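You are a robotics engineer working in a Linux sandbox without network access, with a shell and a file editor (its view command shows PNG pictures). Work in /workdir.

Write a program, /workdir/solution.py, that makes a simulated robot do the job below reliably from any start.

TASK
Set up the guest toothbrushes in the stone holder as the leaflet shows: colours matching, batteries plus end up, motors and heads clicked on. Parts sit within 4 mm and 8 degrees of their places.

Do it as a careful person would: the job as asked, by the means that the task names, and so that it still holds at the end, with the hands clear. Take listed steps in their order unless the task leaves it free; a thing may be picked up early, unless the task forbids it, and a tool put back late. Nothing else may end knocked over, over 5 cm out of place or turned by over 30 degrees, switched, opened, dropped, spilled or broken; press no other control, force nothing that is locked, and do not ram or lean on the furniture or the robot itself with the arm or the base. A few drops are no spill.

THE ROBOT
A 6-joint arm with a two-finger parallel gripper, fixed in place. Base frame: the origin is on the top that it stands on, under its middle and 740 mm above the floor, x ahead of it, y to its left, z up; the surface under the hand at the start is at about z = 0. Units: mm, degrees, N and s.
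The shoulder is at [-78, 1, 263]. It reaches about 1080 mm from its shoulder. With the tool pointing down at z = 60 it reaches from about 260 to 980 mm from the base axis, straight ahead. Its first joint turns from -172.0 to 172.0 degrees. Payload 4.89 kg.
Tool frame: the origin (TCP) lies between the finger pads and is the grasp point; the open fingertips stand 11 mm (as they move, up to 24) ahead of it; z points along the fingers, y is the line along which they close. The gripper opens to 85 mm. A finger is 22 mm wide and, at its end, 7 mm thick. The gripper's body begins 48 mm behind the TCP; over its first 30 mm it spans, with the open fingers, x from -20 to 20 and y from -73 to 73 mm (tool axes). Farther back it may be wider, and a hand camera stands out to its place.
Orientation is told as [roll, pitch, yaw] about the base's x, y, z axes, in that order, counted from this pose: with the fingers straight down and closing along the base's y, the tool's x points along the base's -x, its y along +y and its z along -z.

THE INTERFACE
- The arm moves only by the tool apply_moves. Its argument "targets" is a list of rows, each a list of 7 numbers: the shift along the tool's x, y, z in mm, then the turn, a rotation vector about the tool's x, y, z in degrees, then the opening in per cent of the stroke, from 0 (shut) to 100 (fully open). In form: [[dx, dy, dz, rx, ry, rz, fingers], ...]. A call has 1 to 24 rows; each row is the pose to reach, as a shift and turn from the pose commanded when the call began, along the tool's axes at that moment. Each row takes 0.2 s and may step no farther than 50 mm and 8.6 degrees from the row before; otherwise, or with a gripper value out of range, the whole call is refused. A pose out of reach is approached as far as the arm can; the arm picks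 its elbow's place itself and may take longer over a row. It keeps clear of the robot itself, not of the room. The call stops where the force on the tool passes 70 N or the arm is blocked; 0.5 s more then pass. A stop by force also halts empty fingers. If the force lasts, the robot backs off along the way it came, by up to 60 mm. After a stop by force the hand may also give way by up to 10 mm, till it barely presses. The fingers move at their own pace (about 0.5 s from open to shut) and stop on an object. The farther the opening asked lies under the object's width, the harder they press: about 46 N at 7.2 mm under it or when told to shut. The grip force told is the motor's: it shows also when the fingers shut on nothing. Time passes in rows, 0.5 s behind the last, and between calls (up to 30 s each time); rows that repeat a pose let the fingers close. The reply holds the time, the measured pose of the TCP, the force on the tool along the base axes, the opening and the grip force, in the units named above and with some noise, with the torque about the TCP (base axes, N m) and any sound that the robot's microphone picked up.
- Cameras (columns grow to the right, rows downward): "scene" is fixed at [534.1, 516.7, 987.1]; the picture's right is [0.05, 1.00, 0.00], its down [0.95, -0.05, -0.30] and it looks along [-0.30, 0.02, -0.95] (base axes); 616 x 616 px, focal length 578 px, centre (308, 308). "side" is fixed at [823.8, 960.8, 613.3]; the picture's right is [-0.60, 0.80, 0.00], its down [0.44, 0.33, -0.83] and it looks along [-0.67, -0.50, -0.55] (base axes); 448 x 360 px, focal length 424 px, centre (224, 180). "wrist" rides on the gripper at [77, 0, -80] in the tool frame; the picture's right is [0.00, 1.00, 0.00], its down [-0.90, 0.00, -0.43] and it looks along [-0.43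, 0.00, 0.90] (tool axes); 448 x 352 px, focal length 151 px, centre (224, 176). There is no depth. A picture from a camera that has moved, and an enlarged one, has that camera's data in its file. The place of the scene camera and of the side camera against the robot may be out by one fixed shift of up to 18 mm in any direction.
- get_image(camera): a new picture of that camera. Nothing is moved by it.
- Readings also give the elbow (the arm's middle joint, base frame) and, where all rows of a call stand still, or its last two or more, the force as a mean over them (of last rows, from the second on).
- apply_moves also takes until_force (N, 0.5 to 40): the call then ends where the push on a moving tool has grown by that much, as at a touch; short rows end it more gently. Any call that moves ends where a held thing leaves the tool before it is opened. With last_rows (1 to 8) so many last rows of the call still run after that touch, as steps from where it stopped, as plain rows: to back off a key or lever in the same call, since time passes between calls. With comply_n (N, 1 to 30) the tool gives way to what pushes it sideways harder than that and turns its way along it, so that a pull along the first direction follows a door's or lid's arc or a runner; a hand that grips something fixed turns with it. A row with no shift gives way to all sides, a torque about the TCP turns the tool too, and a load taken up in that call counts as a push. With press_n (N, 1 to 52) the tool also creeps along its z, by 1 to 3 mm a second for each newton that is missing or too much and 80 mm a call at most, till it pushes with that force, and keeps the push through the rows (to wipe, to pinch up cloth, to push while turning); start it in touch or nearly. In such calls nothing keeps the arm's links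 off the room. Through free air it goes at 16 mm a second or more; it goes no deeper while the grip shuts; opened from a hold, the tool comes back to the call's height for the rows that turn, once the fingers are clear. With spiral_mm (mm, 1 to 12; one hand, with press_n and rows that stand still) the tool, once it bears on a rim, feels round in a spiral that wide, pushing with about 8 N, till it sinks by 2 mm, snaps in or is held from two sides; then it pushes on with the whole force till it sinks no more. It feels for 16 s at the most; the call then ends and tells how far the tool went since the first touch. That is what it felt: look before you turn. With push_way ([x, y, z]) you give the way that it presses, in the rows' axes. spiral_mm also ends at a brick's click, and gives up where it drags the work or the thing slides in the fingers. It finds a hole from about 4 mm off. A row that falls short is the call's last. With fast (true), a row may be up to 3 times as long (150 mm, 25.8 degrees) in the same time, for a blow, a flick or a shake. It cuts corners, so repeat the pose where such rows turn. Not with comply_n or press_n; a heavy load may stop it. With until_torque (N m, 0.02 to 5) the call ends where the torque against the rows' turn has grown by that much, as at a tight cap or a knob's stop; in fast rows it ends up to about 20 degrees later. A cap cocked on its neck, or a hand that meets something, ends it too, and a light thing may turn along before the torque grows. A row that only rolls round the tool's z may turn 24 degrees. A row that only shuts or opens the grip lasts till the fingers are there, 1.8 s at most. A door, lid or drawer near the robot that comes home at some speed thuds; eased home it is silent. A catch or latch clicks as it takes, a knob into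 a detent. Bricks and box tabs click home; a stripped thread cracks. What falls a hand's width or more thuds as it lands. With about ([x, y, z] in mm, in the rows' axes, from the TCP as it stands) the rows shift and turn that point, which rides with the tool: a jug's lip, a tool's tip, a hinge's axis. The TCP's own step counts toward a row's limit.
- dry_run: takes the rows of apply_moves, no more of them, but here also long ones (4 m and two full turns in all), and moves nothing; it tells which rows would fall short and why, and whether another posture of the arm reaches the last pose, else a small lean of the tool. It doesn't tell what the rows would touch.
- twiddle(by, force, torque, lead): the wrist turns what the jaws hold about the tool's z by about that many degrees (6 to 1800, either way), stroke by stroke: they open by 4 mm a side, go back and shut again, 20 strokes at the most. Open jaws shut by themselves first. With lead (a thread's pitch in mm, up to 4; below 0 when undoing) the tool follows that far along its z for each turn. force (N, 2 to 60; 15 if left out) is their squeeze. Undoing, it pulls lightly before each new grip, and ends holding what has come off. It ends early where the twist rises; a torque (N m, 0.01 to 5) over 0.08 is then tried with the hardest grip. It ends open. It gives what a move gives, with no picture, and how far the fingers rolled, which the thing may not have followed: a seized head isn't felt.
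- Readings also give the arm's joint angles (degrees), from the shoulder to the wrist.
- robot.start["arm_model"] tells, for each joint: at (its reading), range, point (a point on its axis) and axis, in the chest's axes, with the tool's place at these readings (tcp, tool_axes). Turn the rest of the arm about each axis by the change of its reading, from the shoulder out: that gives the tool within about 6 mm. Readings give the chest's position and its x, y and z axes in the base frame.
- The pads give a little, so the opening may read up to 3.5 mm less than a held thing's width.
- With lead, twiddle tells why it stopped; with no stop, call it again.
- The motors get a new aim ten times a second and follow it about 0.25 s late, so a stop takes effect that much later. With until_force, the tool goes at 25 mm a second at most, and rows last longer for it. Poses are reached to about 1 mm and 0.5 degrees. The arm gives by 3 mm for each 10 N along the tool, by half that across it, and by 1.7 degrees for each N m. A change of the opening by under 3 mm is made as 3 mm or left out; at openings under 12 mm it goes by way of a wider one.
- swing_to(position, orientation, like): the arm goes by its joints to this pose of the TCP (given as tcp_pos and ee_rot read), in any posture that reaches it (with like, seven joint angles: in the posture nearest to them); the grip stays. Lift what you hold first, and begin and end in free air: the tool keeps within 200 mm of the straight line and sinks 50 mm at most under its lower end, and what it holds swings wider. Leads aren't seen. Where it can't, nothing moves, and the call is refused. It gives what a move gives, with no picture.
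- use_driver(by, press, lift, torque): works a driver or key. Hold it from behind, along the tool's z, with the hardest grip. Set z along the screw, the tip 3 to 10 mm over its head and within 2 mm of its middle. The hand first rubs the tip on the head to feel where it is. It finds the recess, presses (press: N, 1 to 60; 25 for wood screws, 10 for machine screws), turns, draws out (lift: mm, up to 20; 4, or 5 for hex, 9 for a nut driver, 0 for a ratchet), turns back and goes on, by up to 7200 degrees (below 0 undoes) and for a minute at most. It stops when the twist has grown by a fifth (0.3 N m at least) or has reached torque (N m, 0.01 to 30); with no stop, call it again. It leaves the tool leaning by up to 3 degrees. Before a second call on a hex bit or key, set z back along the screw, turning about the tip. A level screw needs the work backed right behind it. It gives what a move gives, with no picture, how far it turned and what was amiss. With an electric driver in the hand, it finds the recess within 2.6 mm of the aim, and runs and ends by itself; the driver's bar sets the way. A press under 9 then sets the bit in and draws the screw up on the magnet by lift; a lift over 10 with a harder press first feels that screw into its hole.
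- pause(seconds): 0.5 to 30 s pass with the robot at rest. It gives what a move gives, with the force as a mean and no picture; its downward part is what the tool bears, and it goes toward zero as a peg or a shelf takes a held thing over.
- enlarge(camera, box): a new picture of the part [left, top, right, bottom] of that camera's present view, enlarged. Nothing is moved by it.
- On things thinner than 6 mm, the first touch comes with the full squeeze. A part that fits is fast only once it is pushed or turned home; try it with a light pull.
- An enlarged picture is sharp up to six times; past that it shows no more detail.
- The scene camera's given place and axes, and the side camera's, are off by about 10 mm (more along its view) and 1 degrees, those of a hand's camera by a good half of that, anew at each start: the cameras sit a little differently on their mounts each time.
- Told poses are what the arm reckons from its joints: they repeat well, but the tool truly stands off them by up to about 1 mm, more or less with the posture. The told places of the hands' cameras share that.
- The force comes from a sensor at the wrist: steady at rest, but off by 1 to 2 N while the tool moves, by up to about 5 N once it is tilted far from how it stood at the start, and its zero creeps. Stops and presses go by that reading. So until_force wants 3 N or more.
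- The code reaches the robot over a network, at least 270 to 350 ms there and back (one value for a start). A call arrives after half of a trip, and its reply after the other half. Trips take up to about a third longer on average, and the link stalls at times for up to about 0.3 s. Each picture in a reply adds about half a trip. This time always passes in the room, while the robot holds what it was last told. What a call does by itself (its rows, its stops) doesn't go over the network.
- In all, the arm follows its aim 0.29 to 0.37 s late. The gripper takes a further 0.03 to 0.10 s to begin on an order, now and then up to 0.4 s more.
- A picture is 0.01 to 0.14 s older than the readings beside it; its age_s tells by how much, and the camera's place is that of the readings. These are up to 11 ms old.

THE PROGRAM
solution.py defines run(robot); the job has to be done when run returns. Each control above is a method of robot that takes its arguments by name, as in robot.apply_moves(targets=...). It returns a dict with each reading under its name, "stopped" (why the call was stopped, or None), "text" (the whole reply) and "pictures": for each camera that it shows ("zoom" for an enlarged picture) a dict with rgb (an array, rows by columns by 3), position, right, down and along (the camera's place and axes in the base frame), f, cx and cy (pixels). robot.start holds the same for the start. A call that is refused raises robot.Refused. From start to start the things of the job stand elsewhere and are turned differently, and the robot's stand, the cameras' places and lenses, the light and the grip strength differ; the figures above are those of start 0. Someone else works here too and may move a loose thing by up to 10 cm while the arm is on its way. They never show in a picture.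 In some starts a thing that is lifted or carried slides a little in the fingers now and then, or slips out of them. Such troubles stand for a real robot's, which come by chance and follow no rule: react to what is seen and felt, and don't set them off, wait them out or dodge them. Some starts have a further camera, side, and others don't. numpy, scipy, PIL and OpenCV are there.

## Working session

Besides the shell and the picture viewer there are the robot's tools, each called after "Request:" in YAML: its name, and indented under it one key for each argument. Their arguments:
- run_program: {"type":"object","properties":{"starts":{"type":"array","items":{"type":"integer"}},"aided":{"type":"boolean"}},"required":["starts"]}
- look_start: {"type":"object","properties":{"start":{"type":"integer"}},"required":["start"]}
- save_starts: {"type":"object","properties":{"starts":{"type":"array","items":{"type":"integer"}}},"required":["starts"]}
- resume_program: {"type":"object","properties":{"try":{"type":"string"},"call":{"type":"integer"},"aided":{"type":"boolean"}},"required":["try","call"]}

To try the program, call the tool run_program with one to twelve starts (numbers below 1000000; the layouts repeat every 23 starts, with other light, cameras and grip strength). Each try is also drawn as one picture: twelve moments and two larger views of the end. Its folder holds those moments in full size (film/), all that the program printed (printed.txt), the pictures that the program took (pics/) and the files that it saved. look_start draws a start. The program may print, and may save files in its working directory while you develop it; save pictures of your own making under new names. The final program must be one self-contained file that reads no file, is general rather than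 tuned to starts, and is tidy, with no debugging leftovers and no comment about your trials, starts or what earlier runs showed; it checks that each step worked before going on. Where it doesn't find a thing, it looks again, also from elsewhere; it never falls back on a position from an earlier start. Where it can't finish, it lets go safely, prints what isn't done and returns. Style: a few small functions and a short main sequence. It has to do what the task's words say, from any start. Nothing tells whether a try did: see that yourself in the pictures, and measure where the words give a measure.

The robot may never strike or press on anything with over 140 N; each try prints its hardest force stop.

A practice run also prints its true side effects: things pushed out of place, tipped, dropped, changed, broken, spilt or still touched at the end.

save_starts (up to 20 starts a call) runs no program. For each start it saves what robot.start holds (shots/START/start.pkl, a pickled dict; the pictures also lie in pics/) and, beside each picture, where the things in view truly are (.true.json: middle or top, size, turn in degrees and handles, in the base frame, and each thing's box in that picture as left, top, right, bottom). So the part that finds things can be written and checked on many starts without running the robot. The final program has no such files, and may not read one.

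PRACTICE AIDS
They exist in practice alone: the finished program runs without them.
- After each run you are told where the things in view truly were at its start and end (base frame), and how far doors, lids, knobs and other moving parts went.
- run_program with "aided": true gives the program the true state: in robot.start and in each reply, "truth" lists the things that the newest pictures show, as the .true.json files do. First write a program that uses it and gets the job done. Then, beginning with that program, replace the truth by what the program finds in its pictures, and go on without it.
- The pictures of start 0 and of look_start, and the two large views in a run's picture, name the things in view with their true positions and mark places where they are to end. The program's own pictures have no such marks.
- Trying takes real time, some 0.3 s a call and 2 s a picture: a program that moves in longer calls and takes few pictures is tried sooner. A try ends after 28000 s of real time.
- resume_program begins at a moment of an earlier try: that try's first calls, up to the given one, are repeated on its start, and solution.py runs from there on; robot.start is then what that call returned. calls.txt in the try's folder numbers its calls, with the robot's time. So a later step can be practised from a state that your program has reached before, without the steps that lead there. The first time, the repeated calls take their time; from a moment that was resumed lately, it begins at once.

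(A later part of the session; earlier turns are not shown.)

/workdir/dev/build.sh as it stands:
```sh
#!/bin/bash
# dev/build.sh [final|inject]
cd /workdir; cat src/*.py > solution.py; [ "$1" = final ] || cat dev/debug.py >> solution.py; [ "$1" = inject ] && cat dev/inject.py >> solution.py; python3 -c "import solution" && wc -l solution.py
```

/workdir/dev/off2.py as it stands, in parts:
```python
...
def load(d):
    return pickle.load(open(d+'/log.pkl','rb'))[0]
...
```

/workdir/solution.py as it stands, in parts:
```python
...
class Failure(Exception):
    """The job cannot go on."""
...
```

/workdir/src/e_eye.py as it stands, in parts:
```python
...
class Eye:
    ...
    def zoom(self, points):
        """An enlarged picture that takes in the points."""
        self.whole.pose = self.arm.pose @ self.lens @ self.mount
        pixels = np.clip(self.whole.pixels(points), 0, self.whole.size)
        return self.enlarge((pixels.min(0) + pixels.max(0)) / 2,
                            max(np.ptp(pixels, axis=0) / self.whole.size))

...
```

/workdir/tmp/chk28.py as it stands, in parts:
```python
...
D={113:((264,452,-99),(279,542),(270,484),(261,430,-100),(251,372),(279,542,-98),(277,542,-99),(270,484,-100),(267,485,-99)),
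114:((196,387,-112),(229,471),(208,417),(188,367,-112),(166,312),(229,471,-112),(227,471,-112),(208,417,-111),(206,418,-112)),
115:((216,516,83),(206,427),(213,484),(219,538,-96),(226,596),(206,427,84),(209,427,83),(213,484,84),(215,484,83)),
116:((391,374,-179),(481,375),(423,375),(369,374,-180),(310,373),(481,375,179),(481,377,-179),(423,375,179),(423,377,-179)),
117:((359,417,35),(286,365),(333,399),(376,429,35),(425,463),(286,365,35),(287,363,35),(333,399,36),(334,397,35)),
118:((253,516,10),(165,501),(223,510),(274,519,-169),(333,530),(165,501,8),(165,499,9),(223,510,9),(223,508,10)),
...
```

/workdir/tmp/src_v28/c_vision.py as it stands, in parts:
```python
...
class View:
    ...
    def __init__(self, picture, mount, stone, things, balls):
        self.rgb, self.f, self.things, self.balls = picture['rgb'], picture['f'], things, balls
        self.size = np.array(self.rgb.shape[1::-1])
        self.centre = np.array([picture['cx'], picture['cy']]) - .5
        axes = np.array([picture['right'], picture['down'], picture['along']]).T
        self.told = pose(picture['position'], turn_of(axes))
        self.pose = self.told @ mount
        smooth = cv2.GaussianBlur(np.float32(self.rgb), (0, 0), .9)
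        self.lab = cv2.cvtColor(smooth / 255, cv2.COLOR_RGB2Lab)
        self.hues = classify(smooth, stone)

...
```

View /workdir/tmp/a.png

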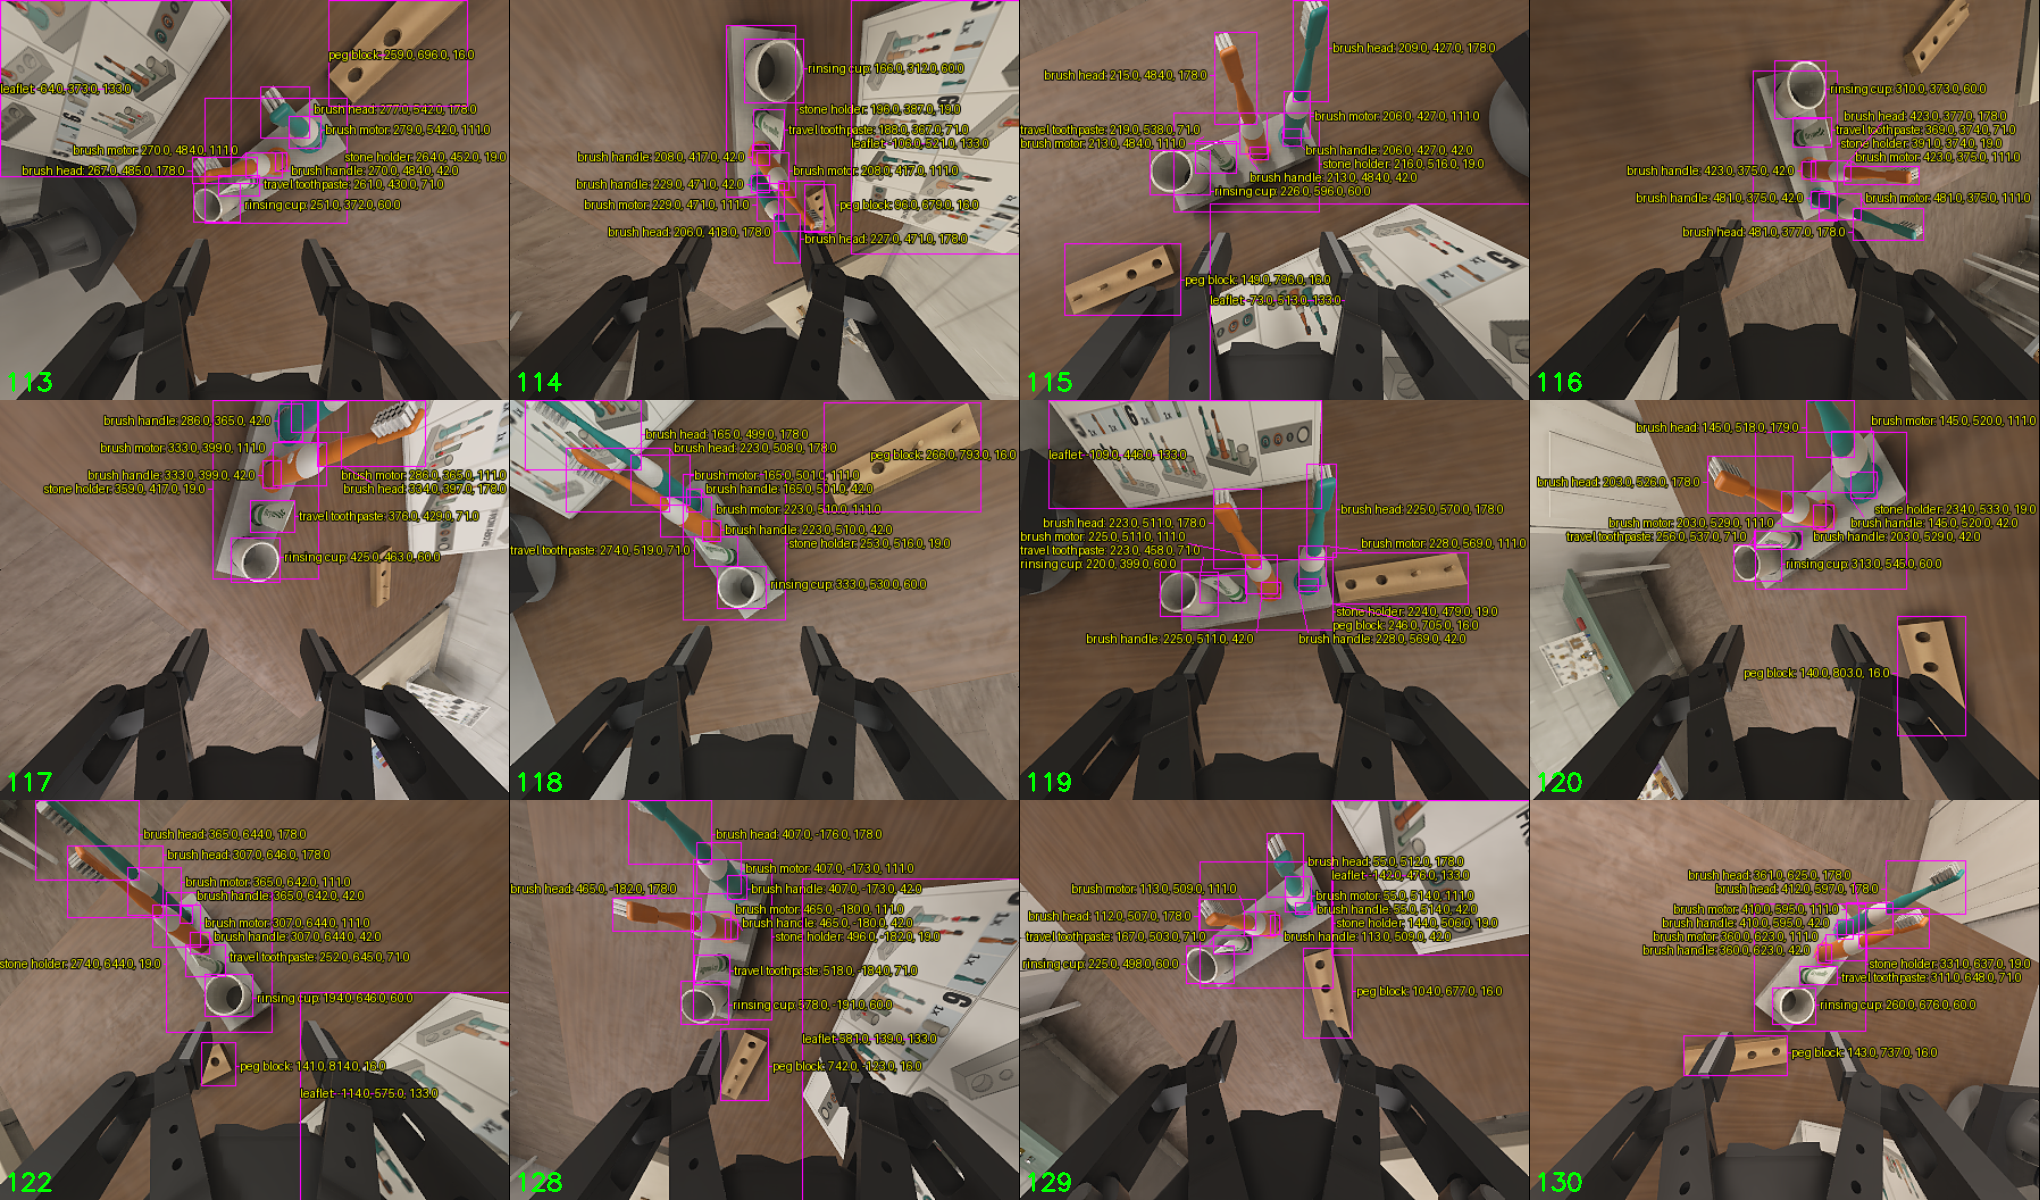

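```bash
cd /workdir && cat runs/028_start122/pics/$(ls runs/028_start122/pics | grep json | sed -n 60p); cat > tmp/bat.py <<'E'
import cv2,json,glob,numpy as np,sys,io,contextlib
with contextlib.redirect_stdout(io.StringIO()): exec(open('tmp/chk28.py').read())
ims=[]
for k,(h,*ps) in D.items():
    files=sorted(glob.glob(f'runs/028_start{k}/pics/*zoom.json'),key=lambda f:int(f.split('/')[-1].split('_')[0]))
    for seat in ps[:2]:
        best=None
        for f in files:
            c=json.load(open(f)); R=np.array([c['right'],c['down'],c['along']]); l=R@(np.array([*seat,70])-c['position'])
            if l[2]<10: continue
            u=l[:2]/l[2]*c['f']+(c['cx'],c['cy']); s=c['f']/l[2]
            if s<2: continue
            im=cv2.imread(f[:-4]+'png'); H,W=im.shape[:2]
            if not(.25*W<u[0]<.75*W and .25*H<u[1]<.75*H): continue
            cr=cv2.resize(cv2.getRectSubPix(im,(int(70*s),int(70*s)),tuple(map(float,u))),(200,200))
            b,g,r=np.moveaxis(cr[50:150,50:150]+1.,-1,0); y=((g/r>.68)&(g/r<1.05)&(b/g<.55)).mean()
            if y>.01: best=cr
        best=np.zeros((200,200,3),np.uint8) if best is None else best
        cv2.putText(best,str(k),(4,18),0,.6,(0,255,0),2); ims.append(best)
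cv2.imwrite('tmp/a.png',np.vstack([np.hstack(ims[i:i+8]) for i in range(0,24,8)]))
E
python3 tmp/bat.py
```

```text
{"position": [269.1, 712.5, 203.0], "right": [0.8782, 0.4783, -0.0021], "down": [0.4323, -0.7918, 0.4316], "along": [0.2048, -0.3799, -0.9021], "f": 475.0, "cx": 220.8, "cy": 70.3, "age_s": 0.123}
```

View /workdir/tmp/a.png

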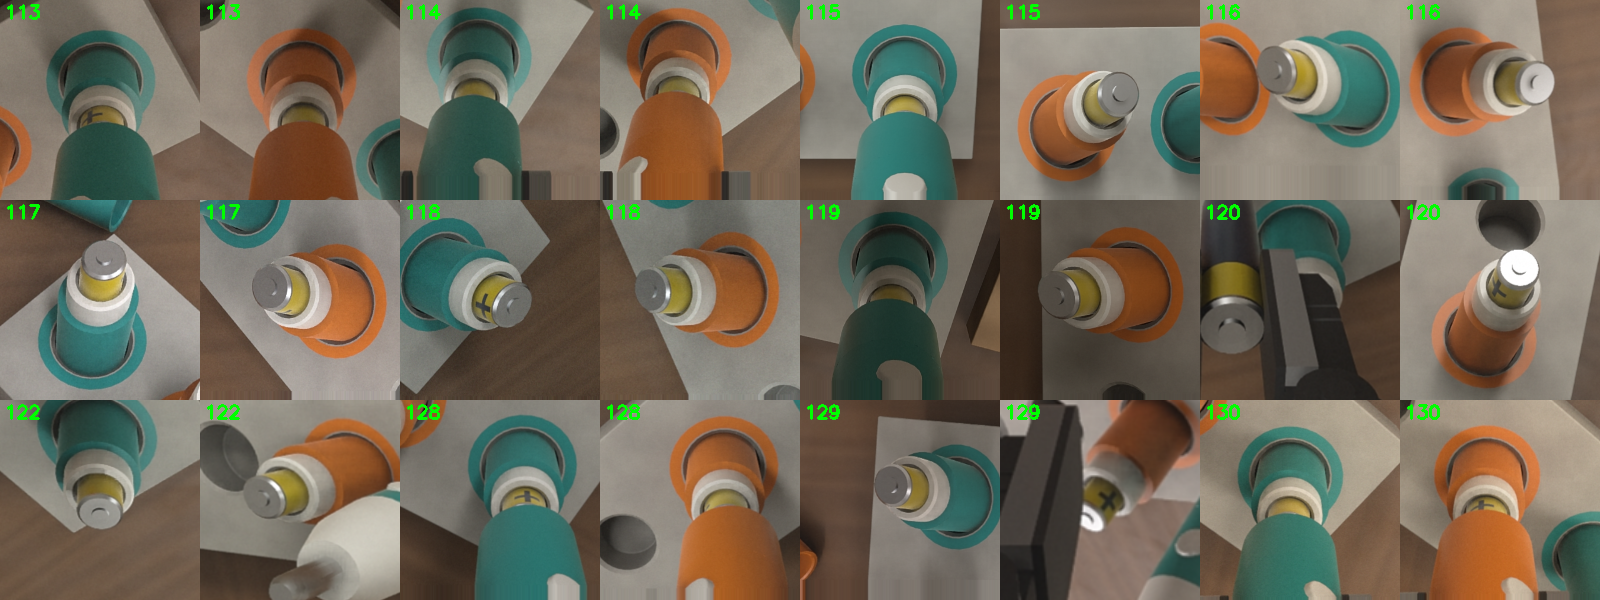

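Request:
run_program:
  starts: [121,135]

```text
start 121: the program ran to its end; ended at 1120 s after 670 calls; force stops 0; side effects: none; picture: runs/029_start121/film.png
truly, at the start (base frame, mm): stone holder middle [420.0, 302.0, 19.0], turned 147.0 degrees; brush handle middle [339.0, 107.0, 34.0], turned -170.0 degrees; battery middle [660.0, 389.0, 25.0], turned -22.0 degrees; brush handle middle [538.0, 128.0, 34.0], turned 96.0 degrees; battery middle [634.0, 445.0, 25.0], turned 97.0 degrees; travel toothpaste middle [559.0, 193.0, 49.0], turned 137.0 degrees; rinsing cup middle [748.0, 498.0, 38.0], turned 44.0 degrees; brush motor middle [401.0, -103.0, 14.0], turned -119.0 degrees; brush head middle [524.0, 544.0, 58.0], turned 60.0 degrees; brush motor middle [493.0, 37.0, 14.0], turned 7.0 degrees; brush head middle [547.0, 583.0, 58.0], turned 60.0 degrees
truly, at the end (base frame, mm): stone holder middle [420.0, 302.0, 19.0], turned 147.0 degrees; brush handle middle [495.0, 253.0, 42.0], turned -128.0 degrees; battery middle [447.0, 285.0, 63.0], turned -57.0 degrees; brush handle middle [447.0, 285.0, 42.0], turned 102.0 degrees; battery middle [496.0, 253.0, 63.0], turned 45.0 degrees; travel toothpaste middle [402.0, 314.0, 71.0], turned -33.0 degrees; rinsing cup middle [353.0, 346.0, 60.0], turned 12.0 degrees; brush motor middle [495.0, 253.0, 111.0], turned 145.0 degrees; brush head middle [497.0, 255.0, 178.0], turned 147.0 degrees; brush motor middle [447.0, 285.0, 111.0], turned 147.0 degrees; brush head middle [448.0, 287.0, 178.0], turned 146.0 degrees; peg block middle [510.0, 525.0, 16.0], turned 60.0 degrees; leaflet middle [234.0, 515.0, 133.0], turned 41.0 degrees
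The set is complete.

start 135: the program ran to its end; ended at 1079 s after 677 calls; force stops 0; side effects: none; picture: runs/029_start135/film.png
truly, at the start (base frame, mm): stone holder middle [414.0, 335.0, 19.0], turned -4.0 degrees; brush handle middle [283.0, 197.0, 34.0], turned -34.0 degrees; battery middle [610.0, 266.0, 25.0], turned 21.0 degrees; brush handle middle [188.0, 242.0, 34.0], turned -115.0 degrees; battery middle [580.0, 249.0, 25.0], turned -44.0 degrees; travel toothpaste middle [647.0, 646.0, 49.0], turned 170.0 degrees; rinsing cup middle [754.0, 418.0, 38.0], turned 53.0 degrees; brush motor middle [379.0, 110.0, 14.0], turned 47.0 degrees; brush head middle [547.0, 571.0, 58.0], turned 75.0 degrees; brush motor middle [451.0, 11.0, 14.0], turned -129.0 degrees; brush head middle [559.0, 615.0, 58.0], turned 75.0 degrees; leaflet middle [279.0, 596.0, 133.0], turned 41.0 degrees; peg block middle [539.0, 549.0, 16.0], turned 75.0 degrees
truly, at the end (base frame, mm): stone holder middle [414.0, 335.0, 19.0], turned -4.0 degrees; brush handle middle [325.0, 342.0, 42.0], turned -4.0 degrees; battery middle [384.0, 338.0, 63.0], turned 17.0 degrees; brush handle middle [383.0, 338.0, 42.0], turned -104.0 degrees; battery middle [325.0, 343.0, 63.0], turned -47.0 degrees; travel toothpaste middle [436.0, 333.0, 71.0], turned -5.0 degrees; rinsing cup middle [495.0, 328.0, 60.0], turned 48.0 degrees; brush motor middle [325.0, 342.0, 111.0], turned -6.0 degrees; brush head middle [325.0, 340.0, 178.0], turned -4.0 degrees; brush motor middle [383.0, 338.0, 111.0], turned -3.0 degrees; brush head middle [383.0, 335.0, 178.0], turned -4.0 degrees; peg block middle [539.0, 549.0, 16.0], turned 76.0 degrees; leaflet middle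 [279.0, 596.0, 133.0], turned 41.0 degrees
The battery for the teal handle: it slipped out of the fingers.
The set is complete.
```

Request:
run_program:
  starts: [123,124,125,126,127,131,132,133,134,5012,70311,400123]

```text
start 123: the program ran to its end; ended at 962 s after 653 calls; force stops 0; side effects: none; picture: runs/030_start123/film.png
truly, at the start (base frame, mm): stone holder middle [318.0, 418.0, 19.0], turned 102.0 degrees; brush handle middle [33.0, 568.0, 34.0], turned 28.0 degrees; battery middle [377.0, 857.0, 25.0], turned 148.0 degrees; brush handle middle [81.0, 318.0, 34.0], turned -67.0 degrees; battery middle [135.0, 904.0, 25.0], turned -94.0 degrees; travel toothpaste middle [122.0, 519.0, 49.0], turned 96.0 degrees; rinsing cup middle [360.0, 658.0, 38.0], turned -5.0 degrees; brush motor middle [166.0, 284.0, 14.0], turned 148.0 degrees; brush head middle [189.0, 799.0, 58.0], turned 102.0 degrees; brush motor middle [192.0, 456.0, 14.0], turned -124.0 degrees; brush head middle [180.0, 844.0, 58.0], turned 102.0 degrees; leaflet middle [-137.0, 549.0, 133.0], turned 91.0 degrees
truly, at the end (base frame, mm): stone holder middle [318.0, 418.0, 19.0], turned 102.0 degrees; brush handle middle [337.0, 331.0, 42.0], turned -18.0 degrees; battery middle [337.0, 330.0, 63.0], turned 36.0 degrees; brush handle middle [326.0, 387.0, 42.0], turned -70.0 degrees; battery middle [325.0, 387.0, 63.0], turned 154.0 degrees; travel toothpaste middle [314.0, 440.0, 71.0], turned 103.0 degrees; rinsing cup middle [301.0, 497.0, 60.0], turned 4.0 degrees; brush motor middle [337.0, 331.0, 111.0], turned 103.0 degrees; brush head middle [340.0, 331.0, 178.0], turned 102.0 degrees; brush motor middle [326.0, 387.0, 111.0],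 turned 105.0 degrees; brush head middle [328.0, 387.0, 178.0], turned 101.0 degrees; leaflet middle [-137.0, 549.0, 133.0], turned 91.0 degrees; peg block middle [192.0, 776.0, 16.0], turned 102.0 degrees
The set is complete.

start 124: the program ran to its end; ended at 1109 s after 662 calls; force stops 0; side effects: none; picture: runs/030_start124/film.png
truly, at the start (base frame, mm): stone holder middle [136.0, 454.0, 19.0], turned -104.0 degrees; brush handle middle [325.0, 374.0, 34.0], turned 98.0 degrees; battery middle [90.0, 782.0, 25.0], turned -8.0 degrees; brush handle middle [330.0, 503.0, 34.0], turned 88.0 degrees; battery middle [351.0, 663.0, 25.0], turned -74.0 degrees; travel toothpaste middle [166.0, 901.0, 49.0], turned -122.0 degrees; rinsing cup middle [79.0, 713.0, 38.0], turned 160.0 degrees; brush motor middle [218.0, 286.0, 14.0], turned 2.0 degrees; brush head middle [183.0, 789.0, 58.0], turned 87.0 degrees; brush motor middle [363.0, 288.0, 14.0], turned -157.0 degrees; brush head middle [185.0, 835.0, 58.0], turned 87.0 degrees
truly, at the end (base frame, mm): stone holder middle [136.0, 454.0, 19.0], turned -104.0 degrees; brush handle middle [158.0, 542.0, 42.0], turned 108.0 degrees; battery middle [158.0, 542.0, 63.0], turned -52.0 degrees; brush handle middle [144.0, 485.0, 42.0], turned 105.0 degrees; battery middle [144.0, 486.0, 63.0], turned -83.0 degrees; travel toothpaste middle [130.0, 432.0, 71.0], turned -105.0 degrees; rinsing cup middle [116.0, 376.0, 60.0], turned 90.0 degrees; brush motor middle [158.0, 542.0, 111.0], turned -105.0 degrees; brush head middle [156.0, 542.0, 178.0], turned -104.0 degrees; brush motor middle [144.0, 485.0, 111.0], turned -103.0 degrees; brush head middle [142.0, 486.0, 178.0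], turned -104.0 degrees; leaflet middle [-100.0, 486.0, 133.0], turned 84.0 degrees; peg block middle [179.0, 766.0, 16.0], turned 87.0 degrees
The set is complete.

start 125: the program ran to its end; ended at 1126 s after 713 calls; force stops 0; side effects: none; picture: runs/030_start125/film.png
truly, at the start (base frame, mm): stone holder middle [182.0, 554.0, 19.0], turned -10.0 degrees; brush handle middle [375.0, 470.0, 34.0], turned -125.0 degrees; battery middle [409.0, 588.0, 25.0], turned -156.0 degrees; brush handle middle [161.0, 358.0, 34.0], turned -156.0 degrees; battery middle [328.0, 888.0, 25.0], turned -154.0 degrees; travel toothpaste middle [165.0, 437.0, 49.0], turned 22.0 degrees; rinsing cup middle [27.0, 710.0, 38.0], turned 45.0 degrees; brush motor middle [312.0, 313.0, 14.0], turned -9.0 degrees; brush head middle [239.0, 832.0, 58.0], turned 76.0 degrees; brush motor middle [262.0, 421.0, 14.0], turned 30.0 degrees; brush head middle [250.0, 877.0, 58.0], turned 76.0 degrees; leaflet middle [-89.0, 427.0, 133.0], turned 94.0 degrees
truly, at the end (base frame, mm): stone holder middle [182.0, 554.0, 19.0], turned -10.0 degrees; brush handle middle [94.0, 570.0, 42.0], turned -119.0 degrees; battery middle [151.0, 560.0, 63.0], turned -156.0 degrees; brush handle middle [150.0, 560.0, 42.0], turned -157.0 degrees; battery middle [94.0, 570.0, 63.0], turned 158.0 degrees; travel toothpaste middle [204.0, 550.0, 71.0], turned -10.0 degrees; rinsing cup middle [262.0, 540.0, 60.0], turned 33.0 degrees; brush motor middle [94.0, 570.0, 111.0], turned -7.0 degrees; brush head middle [93.0, 568.0, 178.0], turned -9.0 degrees; brush motor middle [150.0, 560.0, 111.0], turned -13.0 degrees; brush head middle [150.0, 558.0, 178.0],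 turned -10.0 degrees; peg block middle [232.0, 811.0, 16.0], turned 76.0 degrees; leaflet middle [-89.0, 427.0, 133.0], turned 94.0 degrees
The teal motor: it is no longer where it was.
The set is complete.

start 126: the program ran to its end; ended at 1317 s after 768 calls; force stops 0; side effects: none; picture: runs/030_start126/film.png
truly, at the start (base frame, mm): stone holder middle [180.0, 370.0, 19.0], turned 180.0 degrees; brush handle middle [261.0, 471.0, 34.0], turned -67.0 degrees; battery middle [4.0, 600.0, 25.0], turned -121.0 degrees; brush handle middle [396.0, 391.0, 34.0], turned 34.0 degrees; battery middle [314.0, 855.0, 25.0], turned 95.0 degrees; travel toothpaste middle [367.0, 779.0, 49.0], turned -141.0 degrees; rinsing cup middle [291.0, 643.0, 38.0], turned 39.0 degrees; brush motor middle [21.0, 524.0, 14.0], turned 30.0 degrees; brush head middle [110.0, 719.0, 58.0], turned 59.0 degrees; brush motor middle [59.0, 472.0, 14.0], turned 55.0 degrees; brush head middle [134.0, 759.0, 58.0], turned 59.0 degrees
truly, at the end (base frame, mm): stone holder middle [180.0, 370.0, 19.0], turned 180.0 degrees; brush handle middle [270.0, 370.0, 42.0], turned -98.0 degrees; battery middle [270.0, 370.0, 63.0], turned 164.0 degrees; brush handle middle [212.0, 371.0, 42.0], turned 37.0 degrees; battery middle [212.0, 371.0, 63.0], turned -26.0 degrees; travel toothpaste middle [158.0, 371.0, 71.0], turned -179.0 degrees; rinsing cup middle [100.0, 371.0, 60.0], turned 48.0 degrees; brush motor middle [270.0, 370.0, 111.0], turned 178.0 degrees; brush head middle [270.0, 372.0, 178.0], turned 180.0 degrees; brush motor middle [212.0, 371.0, 111.0], turned 178.0 degrees; brush head middle [212.0, 373.0, 178.0], turned -180.0 degrees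; leaflet middle [-153.0, 519.0, 133.0], turned 86.0 degrees; peg block middle [97.0, 701.0, 16.0], turned 59.0 degrees
The teal handle: it slipped out of the fingers.
The set is complete.

start 127: the program ran to its end; ended at 1168 s after 744 calls; force stops 0; side effects: none; picture: runs/030_start127/film.png
truly, at the start (base frame, mm): stone holder middle [470.0, -136.0, 19.0], turned 40.0 degrees; brush handle middle [236.0, -140.0, 34.0], turned -167.0 degrees; battery middle [438.0, -292.0, 25.0], turned -166.0 degrees; brush handle middle [458.0, 32.0, 34.0], turned 122.0 degrees; battery middle [676.0, -330.0, 25.0], turned -90.0 degrees; travel toothpaste middle [877.0, -410.0, 49.0], turned -63.0 degrees; rinsing cup middle [923.0, -270.0, 38.0], turned 0.0 degrees; brush motor middle [497.0, -255.0, 14.0], turned 144.0 degrees; brush head middle [775.0, -265.0, 58.0], turned -34.0 degrees; brush motor middle [598.0, -214.0, 14.0], turned 147.0 degrees; brush head middle [813.0, -290.0, 58.0], turned -34.0 degrees
truly, at the end (base frame, mm): stone holder middle [470.0, -136.0, 19.0], turned 40.0 degrees; brush handle middle [401.0, -193.0, 42.0], turned -124.0 degrees; battery middle [401.0, -193.0, 63.0], turned -168.0 degrees; brush handle middle [446.0, -156.0, 42.0], turned 89.0 degrees; battery middle [446.0, -156.0, 63.0], turned -49.0 degrees; travel toothpaste middle [487.0, -122.0, 71.0], turned -139.0 degrees; rinsing cup middle [532.0, -84.0, 60.0], turned -72.0 degrees; brush motor middle [401.0, -193.0, 111.0], turned 38.0 degrees; brush head middle [402.0, -195.0, 178.0], turned 40.0 degrees; brush motor middle [446.0, -156.0, 111.0], turned 40.0 degrees; brush head middle [447.0, -158.0, 178.0], turned 39.0 degrees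; leaflet middle [799.0, -20.0, 133.0], turned -52.0 degrees; peg block middle [756.0, -250.0, 16.0], turned -34.0 degrees
The orange motor: it is no longer where it was.
The set is complete.

start 131: the program ran to its end; ended at 1119 s after 712 calls; force stops 0; side effects: none; picture: runs/030_start131/film.png
truly, at the start (base frame, mm): stone holder middle [326.0, 644.0, 19.0], turned -136.0 degrees; brush handle middle [370.0, 287.0, 34.0], turned -118.0 degrees; battery middle [149.0, 500.0, 25.0], turned -81.0 degrees; brush handle middle [110.0, 325.0, 34.0], turned 69.0 degrees; battery middle [303.0, 938.0, 25.0], turned 77.0 degrees; travel toothpaste middle [160.0, 667.0, 49.0], turned 105.0 degrees; rinsing cup middle [394.0, 836.0, 38.0], turned 52.0 degrees; brush motor middle [240.0, 384.0, 14.0], turned 73.0 degrees; brush head middle [128.0, 823.0, 58.0], turned 94.0 degrees; brush motor middle [385.0, 487.0, 14.0], turned -27.0 degrees; brush head middle [125.0, 869.0, 58.0], turned 94.0 degrees
truly, at the end (base frame, mm): stone holder middle [326.0, 644.0, 19.0], turned -136.0 degrees; brush handle middle [390.0, 707.0, 42.0], turned -150.0 degrees; battery middle [390.0, 707.0, 63.0], turned -145.0 degrees; brush handle middle [348.0, 667.0, 42.0], turned 131.0 degrees; battery middle [348.0, 667.0, 63.0], turned 29.0 degrees; travel toothpaste middle [309.0, 629.0, 71.0], turned 45.0 degrees; rinsing cup middle [268.0, 587.0, 60.0], turned 97.0 degrees; brush motor middle [390.0, 707.0, 111.0], turned -138.0 degrees; brush head middle [388.0, 709.0, 178.0], turned -135.0 degrees; brush motor middle [348.0, 667.0, 111.0], turned -137.0 degrees; brush head middle [347.0, 668.0, 178.0], turned -137.0 degrees; peg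 block middle [127.0, 801.0, 16.0], turned 94.0 degrees
The teal motor: it slipped out of the fingers.
The teal motor: it slipped out of the fingers.
The set is complete.

start 132: the program ran to its end; ended at 3627 s after 2509 calls; force stops 17, the hardest at 80 N; side effects: none; picture: runs/030_start132/film.png
truly, at the start (base frame, mm): stone holder middle [121.0, 541.0, 19.0], turned -142.0 degrees; brush handle middle [-98.0, 334.0, 34.0], turned -129.0 degrees; battery middle [259.0, 540.0, 25.0], turned 87.0 degrees; brush handle middle [192.0, 422.0, 34.0], turned -61.0 degrees; battery middle [194.0, 684.0, 25.0], turned 140.0 degrees; travel toothpaste middle [461.0, 624.0, 49.0], turned 63.0 degrees; rinsing cup middle [173.0, 754.0, 38.0], turned -110.0 degrees; brush motor middle [-73.0, 541.0, 14.0], turned -83.0 degrees; brush head middle [338.0, 735.0, 58.0], turned 23.0 degrees; brush motor middle [-102.0, 451.0, 14.0], turned 71.0 degrees; brush head middle [380.0, 753.0, 58.0], turned 23.0 degrees; peg block middle [316.0, 728.0, 16.0], turned 23.0 degrees
truly, at the end (base frame, mm): stone holder middle [122.0, 542.0, 19.0], turned -143.0 degrees; brush handle middle [269.0, 508.0, 14.0], turned -124.0 degrees; battery middle [260.0, 540.0, 25.0], turned 87.0 degrees; brush handle middle [148.0, 561.0, 42.0], turned -41.0 degrees; battery middle [339.0, 600.0, 25.0], turned 6.0 degrees; travel toothpaste middle [461.0, 624.0, 49.0], turned 63.0 degrees; rinsing cup middle [173.0, 754.0, 38.0], turned -110.0 degrees; brush motor middle [195.0, 597.0, 53.0], turned 175.0 degrees; brush head middle [338.0, 735.0, 58.0], turned 23.0 degrees; brush motor middle [-102.0, 451.0, 14.0], turned 71.0 degrees; brush head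 middle [380.0, 753.0, 58.0], turned 23.0 degrees; peg block middle [316.0, 728.0, 16.0], turned 23.0 degrees
The teal handle: it does not go into its seat.
The teal handle: it does not go into its seat.
The teal handle: it does not go into its seat.
While setting it down: things have been moved.
While setting it down: things have been moved.
The teal handle: it slipped out of the fingers.
The battery for the teal handle: the teal handle is no longer where it was.
The battery for the teal handle: it does not go into its seat.
The battery for the teal handle: it does not go into its seat.
The battery for the teal handle: it does not go into its seat.
Gave up: the battery for the teal handle could not be put in its place.
Not done: battery for the teal handle, battery for the orange handle, teal motor, orange motor, teal head, orange head, toothpaste, cup

start 133: the program ran to its end; ended at 1115 s after 686 calls; force stops 0; side effects: none; picture: runs/030_start133/film.png
truly, at the start (base frame, mm): stone holder middle [402.0, 458.0, 19.0], turned -121.0 degrees; brush handle middle [274.0, 267.0, 34.0], turned -115.0 degrees; battery middle [362.0, 804.0, 25.0], turned -150.0 degrees; brush handle middle [478.0, 151.0, 34.0], turned 138.0 degrees; battery middle [480.0, 724.0, 25.0], turned 57.0 degrees; travel toothpaste middle [323.0, 697.0, 49.0], turned -102.0 degrees; rinsing cup middle [52.0, 819.0, 38.0], turned 21.0 degrees; brush motor middle [368.0, 191.0, 14.0], turned -27.0 degrees; brush head middle [209.0, 680.0, 58.0], turned 98.0 degrees; brush motor middle [166.0, 382.0, 14.0], turned -68.0 degrees; brush head middle [203.0, 725.0, 58.0], turned 98.0 degrees
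truly, at the end (base frame, mm): stone holder middle [402.0, 458.0, 19.0], turned -121.0 degrees; brush handle middle [449.0, 535.0, 42.0], turned -142.0 degrees; battery middle [449.0, 535.0, 63.0], turned 148.0 degrees; brush handle middle [419.0, 485.0, 42.0], turned 151.0 degrees; battery middle [419.0, 486.0, 63.0], turned 0.0 degrees; travel toothpaste middle [390.0, 439.0, 71.0], turned -121.0 degrees; rinsing cup middle [361.0, 389.0, 60.0], turned -61.0 degrees; brush motor middle [449.0, 535.0, 111.0], turned -122.0 degrees; brush head middle [447.0, 536.0, 178.0], turned -122.0 degrees; brush motor middle [419.0, 485.0, 111.0], turned -121.0 degrees; brush head middle [417.0, 487.0, 178.0], turned -121.0 degrees
The cup: it is no longer where it was.
The set is complete.

start 134: the program ran to its end; ended at 1083 s after 698 calls; force stops 0; side effects: none; picture: runs/030_start134/film.png
truly, at the start (base frame, mm): stone holder middle [179.0, 460.0, 19.0], turned 82.0 degrees; brush handle middle [65.0, 573.0, 34.0], turned -4.0 degrees; battery middle [310.0, 819.0, 25.0], turned 70.0 degrees; brush handle middle [299.0, 527.0, 34.0], turned -3.0 degrees; battery middle [197.0, 621.0, 25.0], turned -48.0 degrees; travel toothpaste middle [5.0, 526.0, 49.0], turned -67.0 degrees; rinsing cup middle [86.0, 887.0, 38.0], turned -124.0 degrees; brush motor middle [77.0, 383.0, 14.0], turned -99.0 degrees; brush head middle [76.0, 735.0, 58.0], turned 93.0 degrees; brush motor middle [11.0, 383.0, 14.0], turned -80.0 degrees; brush head middle [74.0, 781.0, 58.0], turned 93.0 degrees; leaflet middle [-162.0, 341.0, 133.0], turned 97.0 degrees; peg block middle [75.0, 712.0, 16.0], turned 93.0 degrees
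truly, at the end (base frame, mm): stone holder middle [179.0, 460.0, 19.0], turned 82.0 degrees; brush handle middle [167.0, 371.0, 42.0], turned 4.0 degrees; battery middle [175.0, 429.0, 63.0], turned -15.0 degrees; brush handle middle [175.0, 428.0, 42.0], turned 17.0 degrees; battery middle [166.0, 371.0, 63.0], turned -99.0 degrees; travel toothpaste middle [182.0, 482.0, 71.0], turned -99.0 degrees; rinsing cup middle [190.0, 540.0, 60.0], turned -166.0 degrees; brush motor middle [167.0, 371.0, 111.0], turned 83.0 degrees; brush head middle [169.0, 371.0, 178.0], turned 82.0 degrees; brush motor middle [175.0, 428.0, 111.0], turned 83.0 degrees; brush head middle [178.0, 428.0, 178.0], turned 82.0 degrees; peg block middle [75.0, 711.0, 16.0], turned 93.0 degrees
The set is complete.

start 5012: the program ran to its end; ended at 1334 s after 850 calls; force stops 0; side effects: none; picture: runs/030_start5012/film.png
truly, at the start (base frame, mm): stone holder middle [264.0, 452.0, 19.0], turned -99.0 degrees; brush handle middle [402.0, 308.0, 34.0], turned -154.0 degrees; battery middle [389.0, 711.0, 25.0], turned -59.0 degrees; brush handle middle [220.0, 177.0, 34.0], turned -90.0 degrees; battery middle [385.0, 399.0, 25.0], turned 166.0 degrees; travel toothpaste middle [435.0, 711.0, 49.0], turned -131.0 degrees; rinsing cup middle [176.0, 666.0, 38.0], turned -5.0 degrees; brush motor middle [371.0, 231.0, 14.0], turned 175.0 degrees; brush head middle [261.0, 719.0, 58.0], turned 89.0 degrees; brush motor middle [189.0, 286.0, 14.0], turned 155.0 degrees; brush head middle [262.0, 765.0, 58.0], turned 89.0 degrees; leaflet middle [-64.0, 373.0, 133.0], turned 85.0 degrees; peg block middle [259.0, 696.0, 16.0], turned 89.0 degrees
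truly, at the end (base frame, mm): stone holder middle [265.0, 452.0, 19.0], turned -99.0 degrees; brush handle middle [279.0, 542.0, 42.0], turned -146.0 degrees; battery middle [279.0, 541.0, 63.0], turned -87.0 degrees; brush handle middle [270.0, 484.0, 42.0], turned -38.0 degrees; battery middle [269.0, 484.0, 63.0], turned 172.0 degrees; travel toothpaste middle [261.0, 431.0, 71.0], turned -99.0 degrees; rinsing cup middle [251.0, 373.0, 60.0], turned -130.0 degrees; brush motor middle [279.0, 542.0, 111.0], turned -97.0 degrees; brush head middle [277.0, 542.0, 178.0], turned -99.0 degrees; brush motor middle [270.0, 484.0, 111.0], turned -98.0 degrees; brush head middle [267.0, 485.0, 178.0], turned -100.0 degrees; leaflet middle [-64.0, 373.0, 133.0], turned 85.0 degrees; peg block middle [259.0, 696.0, 16.0], turned 89.0 degrees
The orange head: it slipped out of the fingers.
The cup: it slipped out of the fingers.
The cup: it slipped out of the fingers.
The set is complete.

start 70311: the program ran to its end; ended at 1078 s after 710 calls; force stops 0; side effects: none; picture: runs/030_start70311/film.png
truly, at the start (base frame, mm): stone holder middle [216.0, 516.0, 19.0], turned 83.0 degrees; brush handle middle [162.0, 319.0, 34.0], turned -5.0 degrees; battery middle [75.0, 515.0, 25.0], turned 2.0 degrees; brush handle middle [84.0, 162.0, 34.0], turned -30.0 degrees; battery middle [249.0, 854.0, 25.0], turned 68.0 degrees; travel toothpaste middle [76.0, 830.0, 49.0], turned 73.0 degrees; rinsing cup middle [365.0, 505.0, 38.0], turned -90.0 degrees; brush motor middle [94.0, 591.0, 14.0], turned 92.0 degrees; brush head middle [154.0, 818.0, 58.0], turned 82.0 degrees; brush motor middle [115.0, 339.0, 14.0], turned -91.0 degrees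; brush head middle [161.0, 864.0, 58.0], turned 82.0 degrees; leaflet middle [-73.0, 513.0, 133.0], turned 84.0 degrees
truly, at the end (base frame, mm): stone holder middle [216.0, 516.0, 19.0], turned 83.0 degrees; brush handle middle [206.0, 427.0, 42.0], turned 1.0 degrees; battery middle [206.0, 428.0, 63.0], turned -24.0 degrees; brush handle middle [212.0, 485.0, 42.0], turned 26.0 degrees; battery middle [212.0, 485.0, 63.0], turned 45.0 degrees; travel toothpaste middle [219.0, 539.0, 71.0], turned -96.0 degrees; rinsing cup middle [226.0, 596.0, 60.0], turned -82.0 degrees; brush motor middle [206.0, 427.0, 111.0], turned 83.0 degrees; brush head middle [208.0, 427.0, 178.0], turned 83.0 degrees; brush motor middle [212.0, 485.0, 111.0], turned 85.0 degrees; brush head middle [214.0, 484.0, 178.0], turned 83.0 degrees; leaflet middle [-73.0, 513.0, 133.0], turned 84.0 degrees; peg block middle [149.0, 796.0, 16.0], turned 82.0 degrees
The set is complete.

start 400123: the program ran to its end; ended at 1094 s after 676 calls; force stops 0; side effects: none; picture: runs/030_start400123/film.png
truly, at the start (base frame, mm): stone holder middle [331.0, 637.0, 19.0], turned 151.0 degrees; brush handle middle [205.0, 501.0, 34.0], turned -73.0 degrees; battery middle [145.0, 869.0, 25.0], turned -101.0 degrees; brush handle middle [312.0, 376.0, 34.0], turned -176.0 degrees; battery middle [320.0, 768.0, 25.0], turned 99.0 degrees; travel toothpaste middle [93.0, 548.0, 49.0], turned 68.0 degrees; rinsing cup middle [3.0, 676.0, 38.0], turned 154.0 degrees; brush motor middle [199.0, 351.0, 14.0], turned -51.0 degrees; brush head middle [139.0, 760.0, 58.0], turned 104.0 degrees; brush motor middle [326.0, 214.0, 14.0], turned 89.0 degrees; brush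 head middle [128.0, 805.0, 58.0], turned 104.0 degrees
truly, at the end (base frame, mm): stone holder middle [331.0, 637.0, 19.0], turned 151.0 degrees; brush handle middle [411.0, 594.0, 42.0], turned -66.0 degrees; battery middle [411.0, 595.0, 63.0], turned -179.0 degrees; brush handle middle [359.0, 622.0, 42.0], turned -177.0 degrees; battery middle [360.0, 622.0, 63.0], turned 71.0 degrees; travel toothpaste middle [312.0, 648.0, 71.0], turned -28.0 degrees; rinsing cup middle [261.0, 677.0, 60.0], turned 122.0 degrees; brush motor middle [411.0, 594.0, 111.0], turned 149.0 degrees; brush head middle [412.0, 596.0, 178.0], turned 152.0 degrees; brush motor middle [359.0, 622.0, 111.0], turned 150.0 degrees; brush head middle [361.0, 624.0, 178.0], turned 151.0 degrees; peg block middle [143.0, 738.0, 16.0], turned 104.0 degrees
The set is complete.
```

```bash
cd /workdir; head -c 1500 runs/030_start132/calls.txt; echo; sed -n '60,200p' runs/030_start132/calls.txt | grep -v apply_moves | cut -c1-60 | tr '\n' ';' | cut -c1-1500; ls runs/030_start132/pics | grep png | wc -l
```

```text
1 1.3 s apply_moves
2 5.1 s apply_moves
3 6.3 s apply_moves
4 6.7 s get_image
5 15.8 s enlarge
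6 17.3 s enlarge
7 21.1 s apply_moves
8 22.3 s apply_moves
9 22.6 s get_image
10 23.2 s enlarge
11 27.0 s apply_moves
12 28.2 s apply_moves
13 28.5 s get_image
14 29.1 s enlarge
15 32.9 s apply_moves
16 34.1 s apply_moves
17 34.4 s get_image
18 35.0 s enlarge
19 39.8 s apply_moves
20 41.0 s apply_moves
21 42.2 s apply_moves
22 42.5 s enlarge
23 45.6 s apply_moves
24 46.8 s apply_moves
25 48.0 s apply_moves
26 48.3 s enlarge
27 50.6 s apply_moves
28 51.8 s apply_moves
29 52.1 s enlarge
30 57.2 s apply_moves
31 58.3 s apply_moves
32 58.7 s enlarge
33 62.8 s apply_moves
34 64.0 s apply_moves
35 65.1 s apply_moves
36 65.5 s enlarge
37 66.1 s enlarge
38 66.9 s enlarge
39 67.5 s enlarge
40 68.1 s enlarge
41 68.9 s enlarge
42 70.0 s enlarge
43 70.8 s enlarge
44 71.6 s enlarge
45 72.4 s enlarge
46 73.2 s enlarge
47 73.7 s enlarge
48 74.5 s enlarge
49 75.2 s enlarge
50 75.9 s enlarge
51 76.6 s enlarge
52 77.2 s enlarge
53 78.0 s enlarge
54 81.8 s apply_moves
55 83.0 s apply_moves
56 83.3 s enlarge
57 83.9 s enlarge
58 84.9 s enlarge
59 85.5 s enlarge
60 86.2 s enlarge
61 86.9 s enlarge
62 87.5 s enlarge
63 88.0 s enlarge
64 89.1 s enlarge
65 90.0 s enlarge
66 90.5 s enlarge
67 94.5 s apply_moves
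68 95.7 s apply_moves
69 96.0 s enlarge
70 96.6 s enlarge
71 97.1 s enlarge
72 97.8 s enlarge
73 98.3 s enlarge
74 98.9 s enlarge
75 99.6 s enlarge
76 100.1 s enlarge
77 104.1 s apply_moves
78 105.3 
60 86.2 s enlarge;61 86.9 s enlarge;62 87.5 s enlarge;63 88.0 s enlarge;64 89.1 s enlarge;65 90.0 s enlarge;66 90.5 s enlarge;69 96.0 s enlarge;70 96.6 s enlarge;71 97.1 s enlarge;72 97.8 s enlarge;73 98.3 s enlarge;74 98.9 s enlarge;75 99.6 s enlarge;76 100.1 s enlarge;79 105.6 s enlarge;80 106.2 s enlarge;81 106.8 s enlarge;82 107.4 s enlarge;83 108.0 s enlarge;84 108.6 s enlarge;85 109.2 s enlarge;86 109.8 s enlarge;89 115.2 s enlarge;90 116.2 s enlarge;91 117.2 s enlarge;92 119.4 s enlarge;93 120.1 s enlarge;94 121.0 s enlarge;95 122.5 s enlarge;98 129.6 s enlarge;103 138.1 s enlarge;107 142.9 s enlarge;110 147.8 s enlarge;113 152.0 s enlarge;114 153.4 s enlarge;117 158.5 s enlarge;120 164.7 s enlarge;121 168.3 s enlarge;122 169.3 s dry_run;126 175.5 s enlarge;128 177.4 s enlarge;140 199.1 s enlarge;141 199.8 s enlarge;142 200.4 s enlarge;155 221.0 s enlarge;158 227.8 s enlarge;161 236.1 s enlarge;165 243.6 s enlarge;168 252.0 s enlarge;169 252.9 s enlarge;172 260.0 s enlarge;173 260.6 s enlarge;176 268.7 s enlarge;179 273.3 s enlarge;180 274.2 s enlarge;181 276.5 s enlarge;182 277.1 s enlarge;183 277.8 s enlarge;184 278.4 s enlarge;185 279.1 s enlarge;188 284.4 s enlarge;189 285.7 s enlarge;190 287.9 s enlarge;191 288.4 s enlarge;192 289.0 s enlarge;193 289.5 s enlarge;194 291.3 s enlarge;195 292.3 s enlarge;198 299.5 s enlarge;
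404
```

View /workdir/runs/030_start132/film.png

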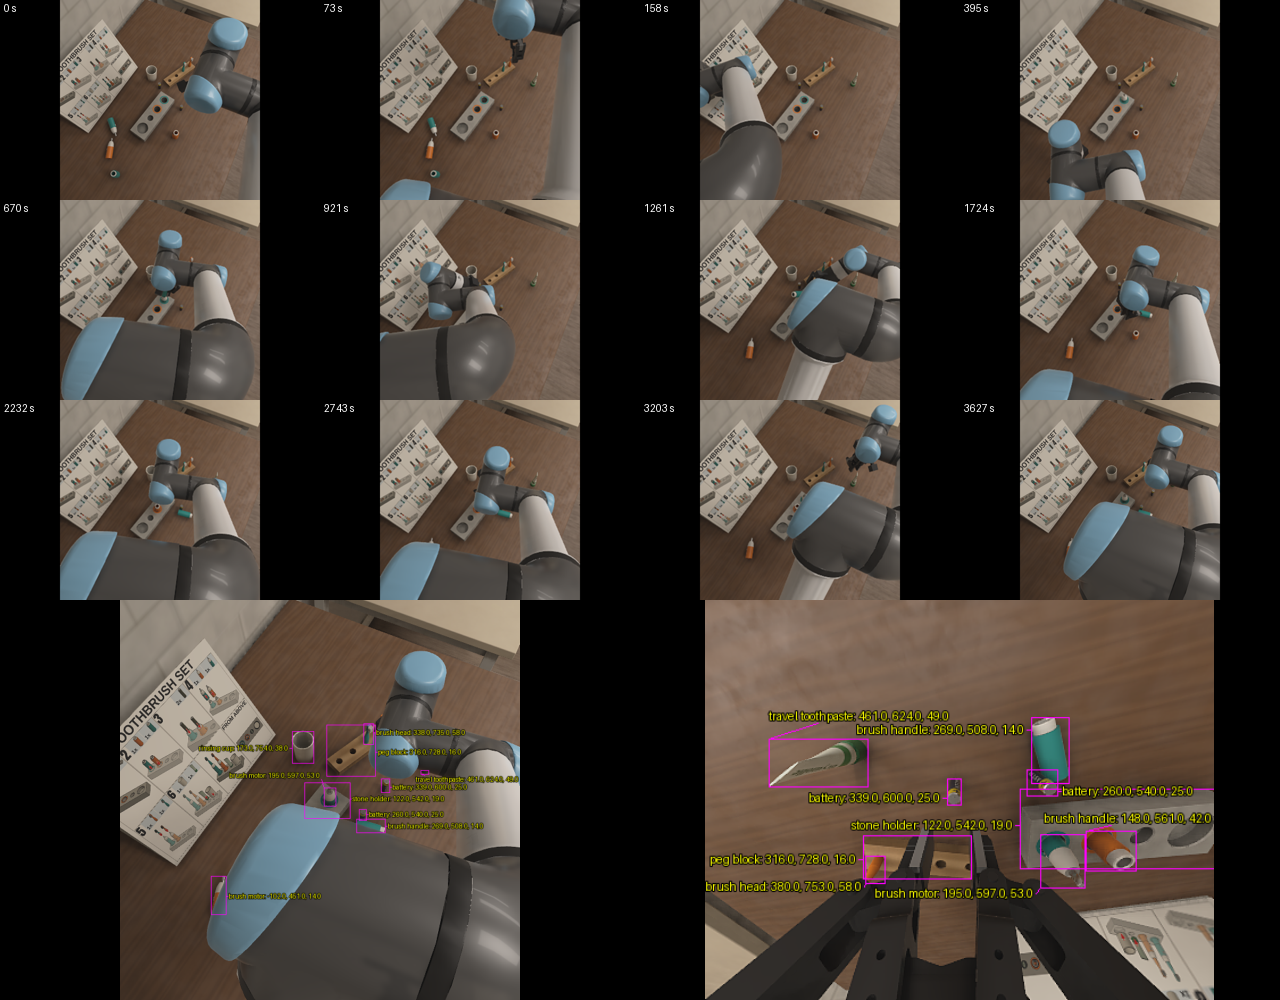

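```bash
cd /workdir && cat > dev/findonly.py <<'E'

def assemble(*a): raise Failure('stop')
_p2=print
def print(*a):
    if a[0][:4] not in ('Not ',): _p2(*a)
E
dev/build.sh; cat dev/findonly.py >> solution.py
```

```text
1503 solution.py
```

Request:
run_program:
  starts: [132]
  aided: true

```text
start 132: the program ran to its end; ended at 90 s after 66 calls; force stops 0; side effects: none; picture: runs/031_start132/film.png
truly, at the start (base frame, mm): stone holder middle [121.0, 541.0, 19.0], turned -142.0 degrees; brush handle middle [-98.0, 334.0, 34.0], turned -129.0 degrees; battery middle [259.0, 540.0, 25.0], turned 87.0 degrees; brush handle middle [192.0, 422.0, 34.0], turned -61.0 degrees; battery middle [194.0, 684.0, 25.0], turned 140.0 degrees; travel toothpaste middle [461.0, 624.0, 49.0], turned 63.0 degrees; rinsing cup middle [173.0, 754.0, 38.0], turned -110.0 degrees; brush motor middle [-73.0, 541.0, 14.0], turned -83.0 degrees; brush head middle [338.0, 735.0, 58.0], turned 23.0 degrees; brush motor middle [-102.0, 451.0, 14.0], turned 71.0 degrees; brush head middle [380.0, 753.0, 58.0], turned 23.0 degrees; peg block middle [316.0, 728.0, 16.0], turned 23.0 degrees
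truly, at the end (base frame, mm): stone holder middle [121.0, 541.0, 19.0], turned -142.0 degrees; brush handle middle [-98.0, 334.0, 34.0], turned -129.0 degrees; battery middle [259.0, 540.0, 25.0], turned 87.0 degrees; brush handle middle [192.0, 422.0, 34.0], turned -61.0 degrees; battery middle [194.0, 684.0, 25.0], turned 140.0 degrees; travel toothpaste middle [461.0, 624.0, 49.0], turned 63.0 degrees; rinsing cup middle [173.0, 754.0, 38.0], turned -110.0 degrees; brush motor middle [-73.0, 541.0, 14.0], turned -83.0 degrees; brush head middle [338.0, 735.0, 58.0], turned 23.0 degrees; brush motor middle [-102.0, 451.0, 14.0], turned 71.0 degrees; brush head middle [380.0, 753.0, 58.0], turned 23.0 degrees
Gave up: stop.
```

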